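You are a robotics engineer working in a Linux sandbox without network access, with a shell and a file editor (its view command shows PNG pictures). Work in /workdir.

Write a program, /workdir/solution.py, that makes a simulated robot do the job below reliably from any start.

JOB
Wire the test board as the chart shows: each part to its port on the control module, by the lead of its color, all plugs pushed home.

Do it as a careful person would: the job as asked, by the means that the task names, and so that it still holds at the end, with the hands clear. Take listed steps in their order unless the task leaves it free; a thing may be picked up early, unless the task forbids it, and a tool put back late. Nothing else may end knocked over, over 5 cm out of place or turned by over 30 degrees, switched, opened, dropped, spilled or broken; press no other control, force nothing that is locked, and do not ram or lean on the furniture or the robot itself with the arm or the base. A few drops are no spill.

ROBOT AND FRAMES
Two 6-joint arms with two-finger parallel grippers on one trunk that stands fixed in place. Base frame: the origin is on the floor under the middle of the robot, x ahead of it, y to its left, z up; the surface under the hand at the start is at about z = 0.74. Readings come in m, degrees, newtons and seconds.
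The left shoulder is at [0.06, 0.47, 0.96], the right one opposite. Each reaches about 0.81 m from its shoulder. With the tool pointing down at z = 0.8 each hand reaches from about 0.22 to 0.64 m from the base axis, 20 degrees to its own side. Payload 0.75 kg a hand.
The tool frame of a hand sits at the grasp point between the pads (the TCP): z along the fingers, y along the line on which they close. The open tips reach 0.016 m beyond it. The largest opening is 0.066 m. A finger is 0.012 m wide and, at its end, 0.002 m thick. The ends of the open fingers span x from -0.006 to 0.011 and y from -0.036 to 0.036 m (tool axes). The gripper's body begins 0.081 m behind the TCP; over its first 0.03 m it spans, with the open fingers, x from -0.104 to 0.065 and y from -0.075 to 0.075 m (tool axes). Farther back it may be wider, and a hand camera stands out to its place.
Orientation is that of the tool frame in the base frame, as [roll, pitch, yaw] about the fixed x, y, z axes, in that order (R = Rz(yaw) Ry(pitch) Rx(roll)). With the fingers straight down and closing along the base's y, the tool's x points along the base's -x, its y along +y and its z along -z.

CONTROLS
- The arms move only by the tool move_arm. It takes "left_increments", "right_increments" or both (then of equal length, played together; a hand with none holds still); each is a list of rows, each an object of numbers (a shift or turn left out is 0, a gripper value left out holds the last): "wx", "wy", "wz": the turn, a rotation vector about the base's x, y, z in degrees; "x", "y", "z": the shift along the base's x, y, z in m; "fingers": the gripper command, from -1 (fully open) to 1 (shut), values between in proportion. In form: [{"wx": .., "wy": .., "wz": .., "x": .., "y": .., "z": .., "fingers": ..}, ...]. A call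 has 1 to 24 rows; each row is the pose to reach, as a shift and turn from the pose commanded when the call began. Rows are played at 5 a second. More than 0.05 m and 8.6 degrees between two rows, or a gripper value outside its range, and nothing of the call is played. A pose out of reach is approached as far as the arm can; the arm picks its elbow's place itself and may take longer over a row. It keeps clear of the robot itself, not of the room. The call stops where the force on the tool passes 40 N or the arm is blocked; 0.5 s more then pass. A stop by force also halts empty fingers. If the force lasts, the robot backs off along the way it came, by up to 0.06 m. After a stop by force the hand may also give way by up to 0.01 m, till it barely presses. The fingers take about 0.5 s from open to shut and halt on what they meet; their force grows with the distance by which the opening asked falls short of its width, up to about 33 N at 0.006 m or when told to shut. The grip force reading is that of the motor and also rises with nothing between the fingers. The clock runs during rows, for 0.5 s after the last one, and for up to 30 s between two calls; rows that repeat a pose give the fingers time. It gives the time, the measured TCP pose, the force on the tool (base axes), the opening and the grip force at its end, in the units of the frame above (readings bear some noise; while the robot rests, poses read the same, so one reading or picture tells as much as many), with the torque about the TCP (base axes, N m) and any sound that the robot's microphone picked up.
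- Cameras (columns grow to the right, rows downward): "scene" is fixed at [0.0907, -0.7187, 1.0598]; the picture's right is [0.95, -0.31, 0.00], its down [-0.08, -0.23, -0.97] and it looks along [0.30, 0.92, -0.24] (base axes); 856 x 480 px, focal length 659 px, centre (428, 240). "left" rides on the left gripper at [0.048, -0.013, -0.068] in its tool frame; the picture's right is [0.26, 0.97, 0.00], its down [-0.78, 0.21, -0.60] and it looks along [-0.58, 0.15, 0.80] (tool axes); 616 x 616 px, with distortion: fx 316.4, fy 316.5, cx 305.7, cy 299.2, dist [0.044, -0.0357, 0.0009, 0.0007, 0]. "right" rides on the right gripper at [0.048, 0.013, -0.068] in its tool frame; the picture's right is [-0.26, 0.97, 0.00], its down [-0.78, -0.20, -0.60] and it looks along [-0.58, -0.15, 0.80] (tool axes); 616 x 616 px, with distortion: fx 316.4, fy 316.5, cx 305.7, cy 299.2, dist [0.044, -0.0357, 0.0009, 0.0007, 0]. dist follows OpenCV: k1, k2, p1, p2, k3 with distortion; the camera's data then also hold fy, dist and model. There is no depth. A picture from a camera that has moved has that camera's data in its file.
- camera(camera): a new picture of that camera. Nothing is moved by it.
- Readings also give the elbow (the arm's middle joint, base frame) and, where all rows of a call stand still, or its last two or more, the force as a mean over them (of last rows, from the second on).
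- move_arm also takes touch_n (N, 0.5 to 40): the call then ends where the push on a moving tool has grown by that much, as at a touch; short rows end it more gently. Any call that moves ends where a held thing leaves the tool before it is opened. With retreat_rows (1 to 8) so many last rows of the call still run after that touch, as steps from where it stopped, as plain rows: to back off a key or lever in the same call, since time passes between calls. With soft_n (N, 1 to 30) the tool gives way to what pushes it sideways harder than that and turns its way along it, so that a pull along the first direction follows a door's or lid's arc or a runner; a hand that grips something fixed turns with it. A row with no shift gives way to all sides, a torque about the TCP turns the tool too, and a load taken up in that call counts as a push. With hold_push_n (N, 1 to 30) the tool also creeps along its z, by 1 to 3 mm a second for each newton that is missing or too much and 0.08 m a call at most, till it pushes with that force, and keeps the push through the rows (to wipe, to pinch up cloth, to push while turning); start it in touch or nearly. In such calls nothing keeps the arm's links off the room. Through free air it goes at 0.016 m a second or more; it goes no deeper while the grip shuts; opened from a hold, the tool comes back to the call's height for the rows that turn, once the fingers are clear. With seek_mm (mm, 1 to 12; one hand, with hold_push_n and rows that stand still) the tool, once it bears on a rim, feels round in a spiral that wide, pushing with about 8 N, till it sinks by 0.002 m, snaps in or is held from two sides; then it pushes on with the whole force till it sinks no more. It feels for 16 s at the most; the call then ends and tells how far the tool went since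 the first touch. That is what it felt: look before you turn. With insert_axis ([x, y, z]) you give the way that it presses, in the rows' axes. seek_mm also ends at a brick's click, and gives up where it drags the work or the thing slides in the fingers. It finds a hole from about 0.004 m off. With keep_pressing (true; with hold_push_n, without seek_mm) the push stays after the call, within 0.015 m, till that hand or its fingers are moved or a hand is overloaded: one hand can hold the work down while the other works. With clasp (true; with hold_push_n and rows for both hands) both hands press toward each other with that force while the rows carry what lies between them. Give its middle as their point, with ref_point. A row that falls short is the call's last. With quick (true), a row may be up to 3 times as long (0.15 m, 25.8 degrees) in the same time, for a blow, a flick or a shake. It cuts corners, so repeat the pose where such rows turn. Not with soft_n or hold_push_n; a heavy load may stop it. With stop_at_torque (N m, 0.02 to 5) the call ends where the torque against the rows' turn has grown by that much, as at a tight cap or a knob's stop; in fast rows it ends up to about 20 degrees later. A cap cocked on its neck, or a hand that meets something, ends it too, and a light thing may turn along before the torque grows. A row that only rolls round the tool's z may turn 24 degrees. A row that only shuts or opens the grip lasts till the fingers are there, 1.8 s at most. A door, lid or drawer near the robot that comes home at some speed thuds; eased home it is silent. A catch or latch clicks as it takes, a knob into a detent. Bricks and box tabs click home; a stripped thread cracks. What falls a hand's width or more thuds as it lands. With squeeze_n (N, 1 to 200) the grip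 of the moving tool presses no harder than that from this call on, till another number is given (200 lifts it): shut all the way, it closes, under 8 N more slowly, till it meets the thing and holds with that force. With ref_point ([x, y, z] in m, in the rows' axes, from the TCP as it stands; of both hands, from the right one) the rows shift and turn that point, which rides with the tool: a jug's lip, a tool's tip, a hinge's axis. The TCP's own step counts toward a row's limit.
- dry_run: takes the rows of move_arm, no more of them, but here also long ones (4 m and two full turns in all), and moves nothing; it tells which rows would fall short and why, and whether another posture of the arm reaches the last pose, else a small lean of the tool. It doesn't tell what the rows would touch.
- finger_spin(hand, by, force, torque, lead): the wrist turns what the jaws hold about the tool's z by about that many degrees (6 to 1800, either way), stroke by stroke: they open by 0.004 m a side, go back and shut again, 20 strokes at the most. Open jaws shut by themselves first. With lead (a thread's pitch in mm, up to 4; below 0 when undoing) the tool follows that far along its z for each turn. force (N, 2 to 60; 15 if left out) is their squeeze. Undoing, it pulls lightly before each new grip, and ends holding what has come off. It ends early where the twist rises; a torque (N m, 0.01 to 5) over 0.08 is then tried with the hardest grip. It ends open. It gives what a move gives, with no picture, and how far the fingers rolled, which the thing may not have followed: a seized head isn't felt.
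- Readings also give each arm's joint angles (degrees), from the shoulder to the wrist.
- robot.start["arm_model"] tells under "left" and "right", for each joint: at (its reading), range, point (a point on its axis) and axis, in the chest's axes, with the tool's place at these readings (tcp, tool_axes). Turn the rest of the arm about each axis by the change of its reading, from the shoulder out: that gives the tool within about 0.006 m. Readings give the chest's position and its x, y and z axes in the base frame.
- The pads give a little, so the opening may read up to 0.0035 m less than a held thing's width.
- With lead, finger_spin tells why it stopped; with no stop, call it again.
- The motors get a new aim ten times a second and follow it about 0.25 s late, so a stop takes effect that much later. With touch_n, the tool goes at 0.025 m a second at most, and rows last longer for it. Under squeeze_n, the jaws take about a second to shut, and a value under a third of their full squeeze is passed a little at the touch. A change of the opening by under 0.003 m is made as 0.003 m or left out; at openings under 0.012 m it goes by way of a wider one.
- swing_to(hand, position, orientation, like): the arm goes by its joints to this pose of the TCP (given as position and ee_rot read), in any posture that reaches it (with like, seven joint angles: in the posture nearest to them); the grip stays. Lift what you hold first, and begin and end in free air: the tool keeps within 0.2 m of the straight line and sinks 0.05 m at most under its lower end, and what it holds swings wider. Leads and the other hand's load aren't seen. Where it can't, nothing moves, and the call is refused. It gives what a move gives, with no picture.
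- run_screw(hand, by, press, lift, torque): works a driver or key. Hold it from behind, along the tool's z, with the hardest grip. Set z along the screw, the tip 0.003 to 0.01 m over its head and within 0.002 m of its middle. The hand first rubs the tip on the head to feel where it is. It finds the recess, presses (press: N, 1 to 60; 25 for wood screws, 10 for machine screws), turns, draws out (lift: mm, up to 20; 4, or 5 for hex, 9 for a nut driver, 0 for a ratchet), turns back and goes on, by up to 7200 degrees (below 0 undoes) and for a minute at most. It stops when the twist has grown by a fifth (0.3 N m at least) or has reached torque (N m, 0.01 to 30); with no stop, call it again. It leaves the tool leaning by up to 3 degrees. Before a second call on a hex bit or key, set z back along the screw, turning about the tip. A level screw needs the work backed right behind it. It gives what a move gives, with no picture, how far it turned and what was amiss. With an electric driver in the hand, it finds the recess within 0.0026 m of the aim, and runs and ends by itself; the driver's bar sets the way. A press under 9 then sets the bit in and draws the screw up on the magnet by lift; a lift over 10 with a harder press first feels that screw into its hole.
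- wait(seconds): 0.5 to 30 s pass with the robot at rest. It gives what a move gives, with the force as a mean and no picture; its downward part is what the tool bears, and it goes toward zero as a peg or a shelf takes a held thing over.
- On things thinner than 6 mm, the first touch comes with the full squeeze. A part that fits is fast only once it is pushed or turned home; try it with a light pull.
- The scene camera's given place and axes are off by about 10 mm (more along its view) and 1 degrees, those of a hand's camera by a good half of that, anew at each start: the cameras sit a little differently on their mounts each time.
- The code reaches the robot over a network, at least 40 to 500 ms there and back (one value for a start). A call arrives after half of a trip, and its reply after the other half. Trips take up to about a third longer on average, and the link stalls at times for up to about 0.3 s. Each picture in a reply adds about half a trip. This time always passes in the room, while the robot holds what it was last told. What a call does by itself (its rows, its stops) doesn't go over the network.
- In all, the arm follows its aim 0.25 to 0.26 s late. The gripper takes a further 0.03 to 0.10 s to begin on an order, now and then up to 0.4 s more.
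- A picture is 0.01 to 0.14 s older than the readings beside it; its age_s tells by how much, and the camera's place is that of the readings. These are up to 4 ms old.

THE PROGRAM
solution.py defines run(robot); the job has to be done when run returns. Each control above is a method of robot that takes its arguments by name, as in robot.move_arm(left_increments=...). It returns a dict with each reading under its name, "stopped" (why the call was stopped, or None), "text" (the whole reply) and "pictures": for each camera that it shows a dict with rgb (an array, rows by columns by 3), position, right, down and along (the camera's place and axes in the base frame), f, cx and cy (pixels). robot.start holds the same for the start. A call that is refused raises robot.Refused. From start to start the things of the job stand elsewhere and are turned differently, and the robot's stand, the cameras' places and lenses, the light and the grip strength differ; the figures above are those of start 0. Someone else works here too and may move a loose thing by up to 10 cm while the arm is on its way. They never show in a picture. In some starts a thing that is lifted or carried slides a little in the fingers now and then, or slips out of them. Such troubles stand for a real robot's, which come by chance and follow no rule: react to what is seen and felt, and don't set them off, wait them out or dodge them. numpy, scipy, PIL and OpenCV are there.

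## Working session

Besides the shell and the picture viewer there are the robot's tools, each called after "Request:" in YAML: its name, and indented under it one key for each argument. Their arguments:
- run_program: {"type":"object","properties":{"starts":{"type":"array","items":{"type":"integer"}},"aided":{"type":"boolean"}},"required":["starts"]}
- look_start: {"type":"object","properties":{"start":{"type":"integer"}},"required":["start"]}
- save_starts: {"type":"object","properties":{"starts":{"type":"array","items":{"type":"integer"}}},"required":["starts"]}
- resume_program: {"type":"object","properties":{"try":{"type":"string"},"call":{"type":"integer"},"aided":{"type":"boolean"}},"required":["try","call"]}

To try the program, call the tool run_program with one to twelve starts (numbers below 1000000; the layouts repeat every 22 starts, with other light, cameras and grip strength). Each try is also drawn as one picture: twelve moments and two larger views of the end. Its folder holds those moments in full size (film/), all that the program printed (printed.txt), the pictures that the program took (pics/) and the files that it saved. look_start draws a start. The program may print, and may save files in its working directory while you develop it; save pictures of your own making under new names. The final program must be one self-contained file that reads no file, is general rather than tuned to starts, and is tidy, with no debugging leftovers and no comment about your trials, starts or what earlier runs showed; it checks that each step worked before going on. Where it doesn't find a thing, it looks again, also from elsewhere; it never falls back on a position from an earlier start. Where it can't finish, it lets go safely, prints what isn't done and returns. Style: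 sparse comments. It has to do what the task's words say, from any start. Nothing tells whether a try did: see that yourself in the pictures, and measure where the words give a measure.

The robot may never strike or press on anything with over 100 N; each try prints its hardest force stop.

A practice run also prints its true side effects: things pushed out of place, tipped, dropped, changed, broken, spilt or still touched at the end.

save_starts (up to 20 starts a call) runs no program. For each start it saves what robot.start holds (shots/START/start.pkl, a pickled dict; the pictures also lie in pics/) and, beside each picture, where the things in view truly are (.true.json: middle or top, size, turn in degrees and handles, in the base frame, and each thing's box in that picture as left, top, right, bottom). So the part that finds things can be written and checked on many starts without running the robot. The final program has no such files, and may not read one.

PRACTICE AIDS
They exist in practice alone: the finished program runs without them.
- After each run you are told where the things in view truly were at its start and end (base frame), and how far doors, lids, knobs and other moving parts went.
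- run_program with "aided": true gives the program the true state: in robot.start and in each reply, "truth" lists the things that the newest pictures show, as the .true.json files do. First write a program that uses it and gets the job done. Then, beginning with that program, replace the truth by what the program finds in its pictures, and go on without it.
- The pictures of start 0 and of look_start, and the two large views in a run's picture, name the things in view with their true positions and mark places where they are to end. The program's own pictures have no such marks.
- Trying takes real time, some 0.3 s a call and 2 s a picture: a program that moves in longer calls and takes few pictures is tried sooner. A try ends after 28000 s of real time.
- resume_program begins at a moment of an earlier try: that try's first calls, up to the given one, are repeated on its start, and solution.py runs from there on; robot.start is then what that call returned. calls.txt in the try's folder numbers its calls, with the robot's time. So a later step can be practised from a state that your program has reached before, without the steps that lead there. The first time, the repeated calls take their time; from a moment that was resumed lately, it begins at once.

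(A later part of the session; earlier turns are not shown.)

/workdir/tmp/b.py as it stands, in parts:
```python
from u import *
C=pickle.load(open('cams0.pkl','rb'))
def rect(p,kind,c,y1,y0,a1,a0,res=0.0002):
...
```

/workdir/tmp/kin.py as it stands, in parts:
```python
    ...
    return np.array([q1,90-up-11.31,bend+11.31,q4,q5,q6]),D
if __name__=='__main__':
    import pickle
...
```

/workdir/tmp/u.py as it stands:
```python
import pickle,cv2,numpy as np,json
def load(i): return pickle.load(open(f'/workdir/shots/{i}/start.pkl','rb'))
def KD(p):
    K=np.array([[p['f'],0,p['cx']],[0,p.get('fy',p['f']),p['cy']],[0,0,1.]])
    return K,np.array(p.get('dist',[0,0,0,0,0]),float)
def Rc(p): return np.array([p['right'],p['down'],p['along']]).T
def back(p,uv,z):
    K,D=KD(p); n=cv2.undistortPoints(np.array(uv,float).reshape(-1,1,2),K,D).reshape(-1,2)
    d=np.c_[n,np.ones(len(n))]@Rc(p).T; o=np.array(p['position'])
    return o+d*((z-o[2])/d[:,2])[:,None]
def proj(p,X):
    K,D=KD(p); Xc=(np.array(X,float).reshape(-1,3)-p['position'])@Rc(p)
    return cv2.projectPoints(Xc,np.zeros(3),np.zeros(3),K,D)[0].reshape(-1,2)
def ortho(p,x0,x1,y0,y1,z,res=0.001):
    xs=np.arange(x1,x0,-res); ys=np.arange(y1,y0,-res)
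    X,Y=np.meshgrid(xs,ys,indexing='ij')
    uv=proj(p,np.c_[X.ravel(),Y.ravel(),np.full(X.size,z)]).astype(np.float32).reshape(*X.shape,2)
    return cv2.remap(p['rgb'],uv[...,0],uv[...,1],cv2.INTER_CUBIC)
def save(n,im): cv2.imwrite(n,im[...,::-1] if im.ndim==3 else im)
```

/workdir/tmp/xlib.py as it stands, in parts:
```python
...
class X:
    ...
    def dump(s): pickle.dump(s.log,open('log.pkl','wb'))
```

View /workdir/tmp/z.png

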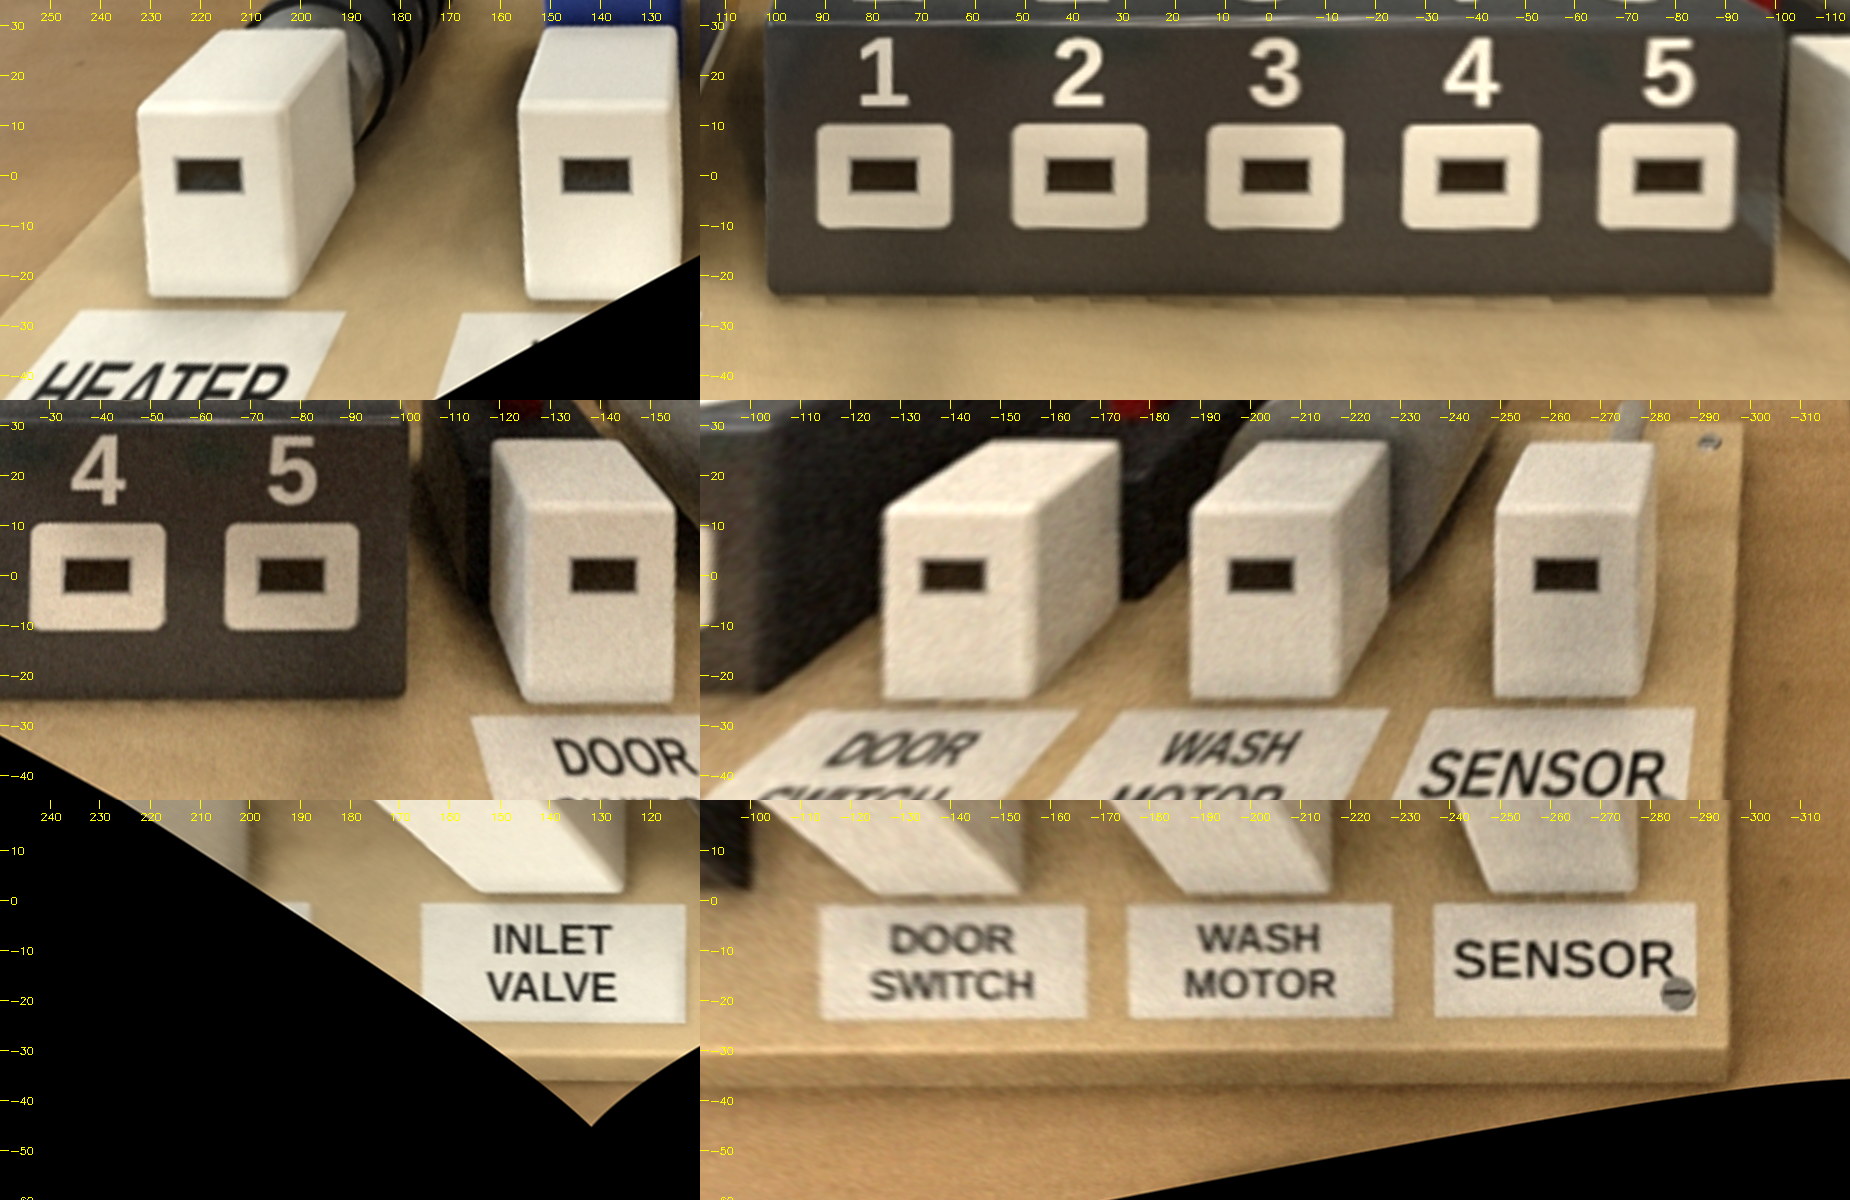

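```bash
cd /workdir; cat > tmp/ba.py <<'E'
from u import *
from scipy.spatial.transform import Rotation as Ro
from scipy.ndimage import map_coordinates, gaussian_filter1d
import scipy.sparse as sp
C=pickle.load(open('cams0.pkl','rb'))
names=dict(pitch=.0392,y0=.2182,y1=.1408,y7=-.1407,y8=-.2022,y9=-.2634,sw=.0068,sh=.0034,fw=.0135,fh=.0105,mw=.1015,mt=.030,base=-.0245,md=.075,pw=.0145,pt=.014,pd=.027,lw=.0265,l0=-.0025,l1=-.0255,front=-.0315,table=-.034,right=-.296,left=.25,fx=0.,bloom=0.)
keys=list(names)
def model(m):
    S=[]
    ys=[m['y0'],m['y1']]+[m['pitch']*k for k in (2,1,0,-1,-2)]+[m['y7'],m['y8'],m['y9']]
    def seg(a,b,out,pol,trim,n,tag):
        a,b=np.array(a,float),np.array(b,float); t=(b-a)/np.linalg.norm(b-a)
        for s in np.linspace(0,1,n): S.append((a+t*trim+(b-a-2*t*trim)*s,t,np.array(out,float),pol,tag))
    def rectx(x,y,w,h,pol,trim,n,tag):
        for s in (1,-1):
            seg([x,y-w,s*h],[x,y+w,s*h],[0,0,s],pol,trim,n[0],tag); seg([x,y+s*w,-h],[x,y+s*w,h],[0,s,0],pol,trim,n[1],tag)
    boxes=[([0,-m['mw'],m['base']],[m['md'],m['mw'],m['mt']])]
    for i,y in enumerate(ys):
        rectx(0,y,m['sw'],m['sh'],1,.0012,(7,4),0)
        if 2<=i<=6: rectx(m['fx'],y,m['fw'],m['fh'],-1,.003,(8,6),1)
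        else:
            boxes.append(([0,y-m['pw'],m['base']],[m['pd'],y+m['pw'],m['pt']]))
            seg([0,y-m['pw'],m['base']],[0,y+m['pw'],m['base']],[0,0,-1],-1,.003,6,2)
            for s in (1,-1):
                seg([0,y+s*m['pw'],m['base']],[0,y+s*m['pw'],m['pt']],[0,s,0],-1,.003,8,10+s)
                seg([m['l0'],y+s*m['lw'],m['base']],[m['l1'],y+s*m['lw'],m['base']],[0,s,0],-1,.002,6,3)
            seg([m['pd'],y-m['pw'],m['pt']],[m['pd'],y+m['pw'],m['pt']],[0,0,1],-1,.003,6,4)
            for x,s in ((m['l0'],1),(m['l1'],-1)): seg([x,y-m['lw'],m['base']],[x,y+m['lw'],m['base']],[s,0,0],-1,.003,8,3)
    seg([0,-m['mw'],m['base']],[0,m['mw'],m['base']],[0,0,-1],1,.004,30,5)
    for s in (1,-1): seg([0,s*m['mw'],m['base']],[0,s*m['mw'],m['mt']],[0,s,0],1,.004,6,10+s)
    seg([m['front'],m['right'],m['table']],[m['front'],m['left'],m['table']],[0,0,-1],-1,.004,90,6)
    return [np.array(a) for a in zip(*S)],boxes
def projc(p,Xc):
    k1,k2,p1,p2,_=p.get('dist',np.zeros(5)); x,y=Xc[:,0]/Xc[:,2],Xc[:,1]/Xc[:,2]; r=x*x+y*y; g=1+k1*r+k2*r*r
    return np.c_[p['f']*(x*g+2*p1*x*y+p2*(r+2*x*x))+p['cx'],p.get('fy',p['f'])*(y*g+p1*(r+2*y*y)+2*p2*x*y)+p['cy']]
def hidden(o,X,boxes):
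    d=o-X; h=np.zeros(len(X),bool)
    for lo,hi in boxes:
        a=(np.array(lo)+.0006-X)/d; b=(np.array(hi)-.0006-X)/d
        t0=np.minimum(a,b).max(1); t1=np.maximum(a,b).min(1); h|=(t1>np.maximum(t0,0))&(t0<1)
    return h
def measure(p,ch,R,o,E,boxes,rad,fm):
    X,T,O,pol,tag=E; Xc=(X-o)@R; u=projc(p,Xc); t=projc(p,Xc+T@R*1e-4)-u; t/=np.linalg.norm(t,axis=1)[:,None]
    n=np.c_[-t[:,1],t[:,0]]; n*=np.sign(((projc(p,Xc+O@R*1e-4)-u)*n).sum(1))[:,None]
    ok=(Xc[:,2]>.02)&(np.abs(Xc[:,:2]).max(1)<1.1*Xc[:,2])&(u.min(1)>8)&(u.max(1)<607)&~hidden(o,X,boxes)
    ok&=~((tag>8)&((o[1]-X[:,1])*(tag-10)>-.002))
    ok&=fm[np.clip(u[:,1],0,615).astype(int),np.clip(u[:,0],0,615).astype(int)]==0
    ok&=Xc[:,2]<.26
    s=np.arange(-rad-2,rad+2.01,.25)
    pr=0
    for k in (-1,0,1):
        q=u[:,None]+n[:,None]*s[None,:,None]+k*t[:,None]; pr=pr+map_coordinates(ch,[q[...,1],q[...,0]],order=1,mode='nearest')/3
    g=gaussian_filter1d(pr,3,axis=1,order=1)*4*pol[:,None]; g=g[:,8:-8]; s=s[8:-8]
    j=np.clip(g.argmax(1),1,len(s)-2); i=np.arange(len(g)); a,b,c=g[i,j-1],g[i,j],g[i,j+1]
    ok&=(b>=a)&(b>=c)&(b>np.where(tag==6,2,4))
    off=s[j]+.25*np.clip((a-c)/(2*np.minimum(a-2*b+c,-1e-9)),-1,1)
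    return ok,u+n*off[:,None],n
def fmask(h):
    m=np.zeros((616,616),np.uint8)
    if h=='right': pl=[[(0,380),(205,252),(222,282),(165,616),(0,616)],[(425,197),(616,205),(616,560),(425,235)]]
    else: pl=[[(0,192),(203,188),(202,230),(0,595)],[(432,248),(616,370),(616,616),(500,616),(414,282)]]
    for q in pl: cv2.fillPoly(m,[np.array(q)],1)
    return cv2.dilate(m,np.ones((9,9)))
if __name__=='__main__':
    V=[]
    for i,p in C.items():
        h='right' if i in (1,2,3,4,6,16,17,18,19) else 'left'
        V.append(dict(i=i,p=p,R=Rc(p),o=p['position'],ch=p['rgb'][...,1:].astype(np.float32).mean(2),fm=fmask(h)))
    V=[v for v in V if v['i'] not in (9,29,17,16,3)]
    x=np.array([names[k] for k in keys]); free=[k for k in range(len(keys)) if keys[k] not in ('pitch','md','mt','right','left','fx')]
    for rad in (6,6,4,4,3,2,2,2,2):
        E,boxes=model(dict(zip(keys,x)))
        dE=[]
        for k in free:
            y=x.copy(); y[k]+=1e-5; dE.append((model(dict(zip(keys,y)))[0][0]-E[0])/1e-5)
        rows=[];rs=[];tags=[]
        for j,v in enumerate(V):
            ok,m,n=measure(v['p'],v['ch'],v['R'],v['o'],E,boxes,rad,v['fm']); m,n=m[ok],n[ok]; X=E[0][ok]
            f=lambda X,R=v['R'],o=v['o']:((projc(v['p'],(X-o)@R)-m)*n).sum(1)
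            r=f(X); J=np.zeros((len(r),len(free)+6*len(V)))
            for a,d in enumerate(dE): J[:,a]=(f(X+d[ok]*1e-5)-r)/1e-5
            J[:,free.index(keys.index('bloom'))]=-E[3][ok]; r=r-E[3][ok]*x[-1]
            for a in range(3):
                e=np.eye(3)[a]*1e-5; r0=f(X)
                J[:,len(free)+6*j+a]=(f(X,R=Ro.from_rotvec(e).as_matrix()@v['R'])-r0)/1e-5; J[:,len(free)+6*j+3+a]=(f(X,o=v['o']+e)-r0)/1e-5
            rows.append(J); rs.append(r); tags.append(E[4][ok]); v['m']=m; v['r']=r
        J=np.vstack(rows); r=np.concatenate(rs); tags=np.concatenate(tags); d=np.zeros(J.shape[1])
        lam=np.r_[np.full(len(free),1/.003**2),np.tile([1/.05**2]*3+[1/.01**2]*3,len(V))]; lam[len(free)-1]=4
        for it in range(8):
            e=r+J@d; w=1/(1+(e/(rad/5))**2)/.3**2*np.where(tags==6,.2,1)
            H=J.T@(J*w[:,None])+np.diag(lam); d=-np.linalg.solve(H,J.T@(w*r))
        x[free]+=d[:len(free)]
        for j,v in enumerate(V):
            e=d[len(free)+6*j:][:6]; v['R']=Ro.from_rotvec(e[:3]).as_matrix()@v['R']; v['o']=v['o']+e[3:]
        print(rad,len(r),np.median(np.abs(r)),{int(t):round(np.median(np.abs(r[tags==t])),2) for t in np.unique(tags)})
    sd=np.sqrt(np.diag(np.linalg.inv(H)))
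    print({keys[k]:(round(x[k]*1e3,2),round(sd[a]*1e3,2)) for a,k in enumerate(free)})
    pickle.dump((dict(zip(keys,x)),[(v['i'],v['R'],v['o']) for v in V]),open('ba.pkl','wb'))
    ims=[]
    for v in V:
        im=v['p']['rgb'].copy()
        for q,e in zip(v['m'],v['r']): cv2.circle(im,tuple(np.round(q).astype(int)),1,(0,255,0) if abs(e)<.6 else (255,0,0),-1)
        ims.append(im[:380])
    save('z.png',np.vstack([np.hstack(ims[j*3:j*3+3]) for j in range(4)]))
E
cd tmp; python3 ba.py | sed 's/np.float64//g'
```

```text
6 3043 0.5336158220371016 {0: (0.26), 1: (0.46), 2: (0.95), 3: (1.27), 4: (4.38), 5: (1.26), 6: (2.4), 9: (0.94), 11: (0.96)}
6 3132 0.2810834620277008 {0: (0.23), 1: (0.22), 2: (0.33), 3: (0.34), 4: (1.1), 5: (0.21), 6: (0.7), 9: (0.37), 11: (0.45)}
4 3105 0.16849718747046494 {0: (0.19), 1: (0.15), 2: (0.14), 3: (0.14), 4: (0.41), 5: (0.26), 6: (0.17), 9: (0.35), 11: (0.42)}
4 3102 0.16529064209464933 {0: (0.18), 1: (0.14), 2: (0.13), 3: (0.14), 4: (0.4), 5: (0.23), 6: (0.16), 9: (0.35), 11: (0.41)}
3 3091 0.16408286726417615 {0: (0.18), 1: (0.14), 2: (0.13), 3: (0.14), 4: (0.44), 5: (0.23), 6: (0.16), 9: (0.35), 11: (0.39)}
2 3078 0.16060045916245136 {0: (0.18), 1: (0.14), 2: (0.13), 3: (0.14), 4: (0.33), 5: (0.21), 6: (0.16), 9: (0.31), 11: (0.36)}
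2 3078 0.15678150335149044 {0: (0.18), 1: (0.13), 2: (0.11), 3: (0.13), 4: (0.22), 5: (0.21), 6: (0.15), 9: (0.3), 11: (0.34)}
2 3077 0.15710004319550164 {0: (0.18), 1: (0.13), 2: (0.11), 3: (0.13), 4: (0.27), 5: (0.21), 6: (0.15), 9: (0.31), 11: (0.34)}
2 3078 0.15705093361332984 {0: (0.18), 1: (0.13), 2: (0.11), 3: (0.13), 4: (0.25), 5: (0.21), 6: (0.15), 9: (0.31), 11: (0.34)}
{'y0': ((220.4), (0.12)), 'y1': ((142.12), (0.05)), 'y7': ((-141.99), (0.04)), 'y8': ((-205.69), (0.08)), 'y9': ((-269.28), (0.12)), 'sw': ((6.7), (0.01)), 'sh': ((3.67), (0.01)), 'fw': ((13.38), (0.01)), 'fh': ((10.73), (0.02)), 'mw': ((102.22), (0.04)), 'base': ((-26.13), (0.02)), 'pw': ((14.92), (0.03)), 'pt': ((8.0), (0.19)), 'pd': ((34.7), (0.33)), 'lw': ((27.3), (0.02)), 'l0': ((-2.67), (0.03)), 'l1': ((-25.42), (0.02)), 'front': ((-32.09), (0.15)), 'table': ((-36.68), (0.21)), 'bloom': ((326.36), (21.79))}
```

View /workdir/tmp/z.png

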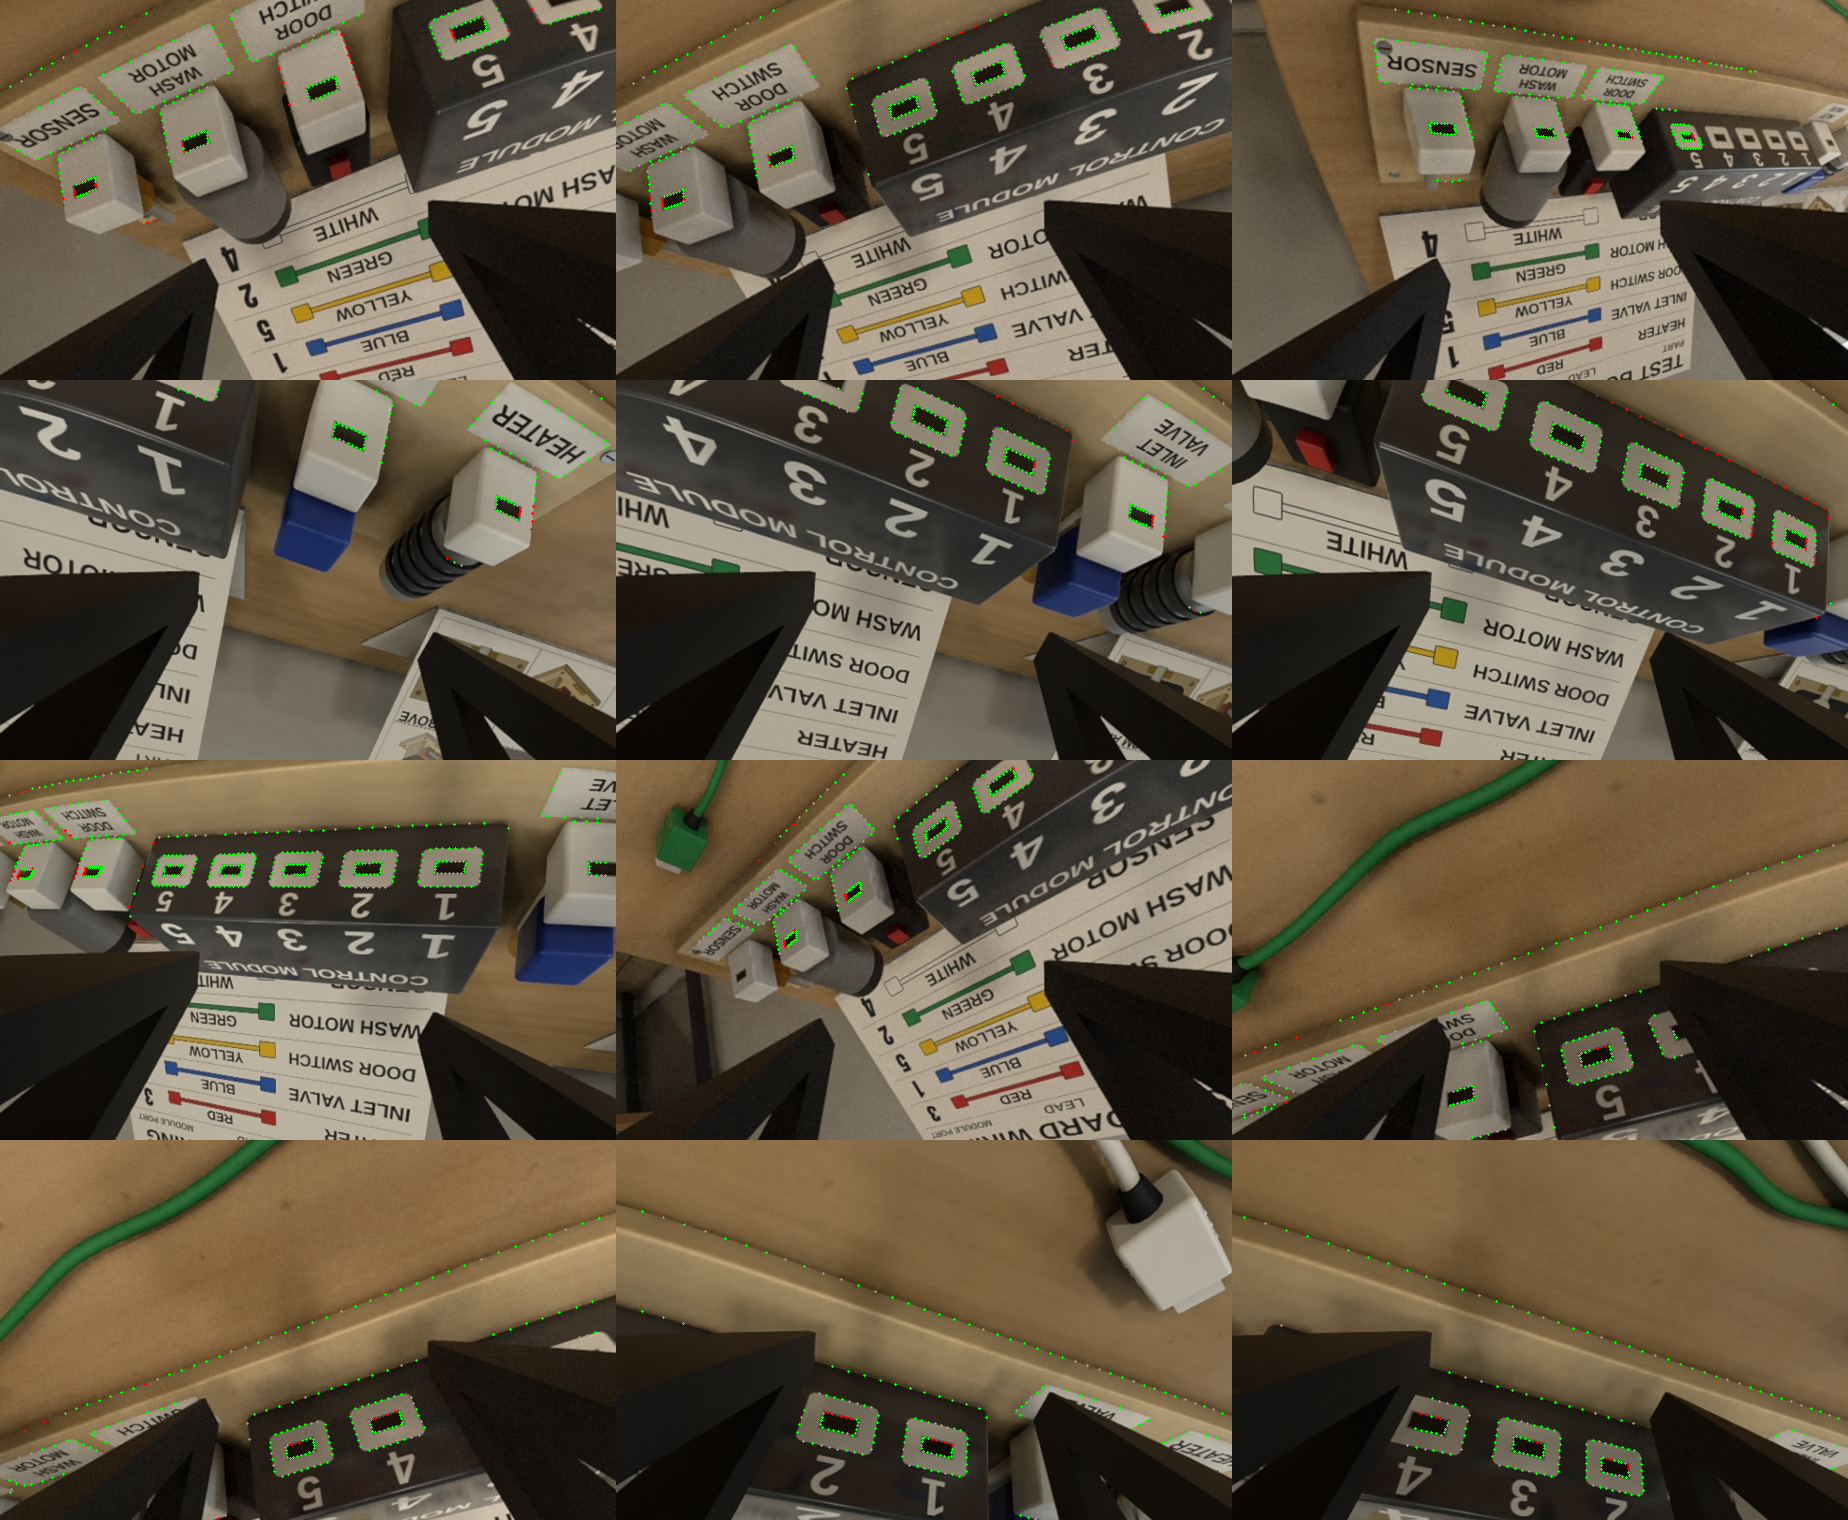

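```bash
cd /workdir; cat > tmp/b.py <<'E'
from u import *
L=pickle.load(open('/workdir/runs/005_start0/log.pkl','rb')); L3=pickle.load(open('/workdir/runs/003_start0/log.pkl','rb'))
g=lambda L,i:L[i][2]['pictures'][L[i][1]]['rgb']
def z(im,x,y,w,k=1.4): return cv2.resize(np.clip(im[y:y+w,x:x+w]*k,0,255).astype(np.uint8),(560,560),interpolation=cv2.INTER_CUBIC)
a=np.hstack([z(g(L,8),262,295,80),z(g(L,10),272,292,90),z(g(L,8),255,160,150,1.8)])
b=np.hstack([z(g(L,7),160,0,190),z(g(L,5),450,20,150,1.8),z(g(L3,2),300,0,160,1.8)])
save('z.png',np.vstack([a,b]))
E
cd tmp; python3 b.py
```

```text
(no output)
```

View /workdir/tmp/z.png

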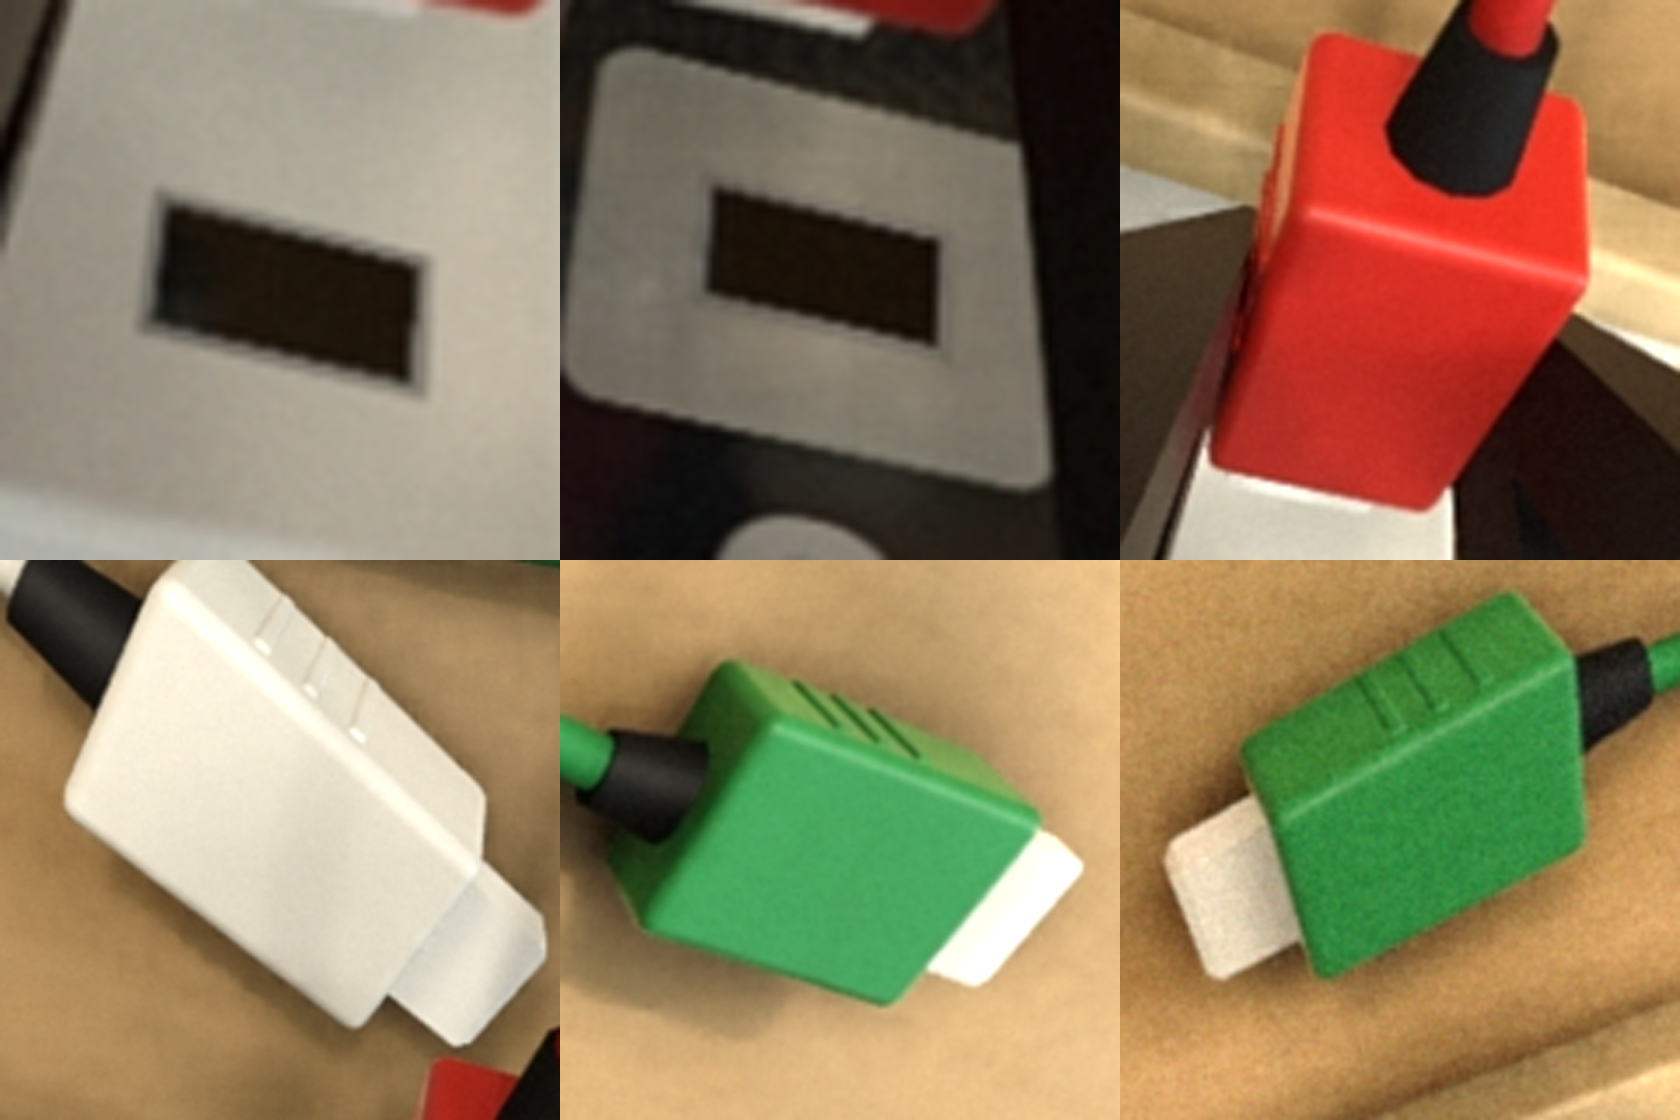

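```bash
cd /workdir
cat > tmp/b.py <<'E'
from u import *
rows=[]
for c in ('left','right'):
  for k in range(2):
    rows.append(np.hstack([np.clip(load(i)['pictures'][c]['rgb'][150:350,130:500]*1.3,0,255).astype(np.uint8) for i in range(1+5*k,6+5*k)]))
save('z.png',np.vstack(rows))
E
cd tmp; python3 b.py
```

```text
(no output)
```

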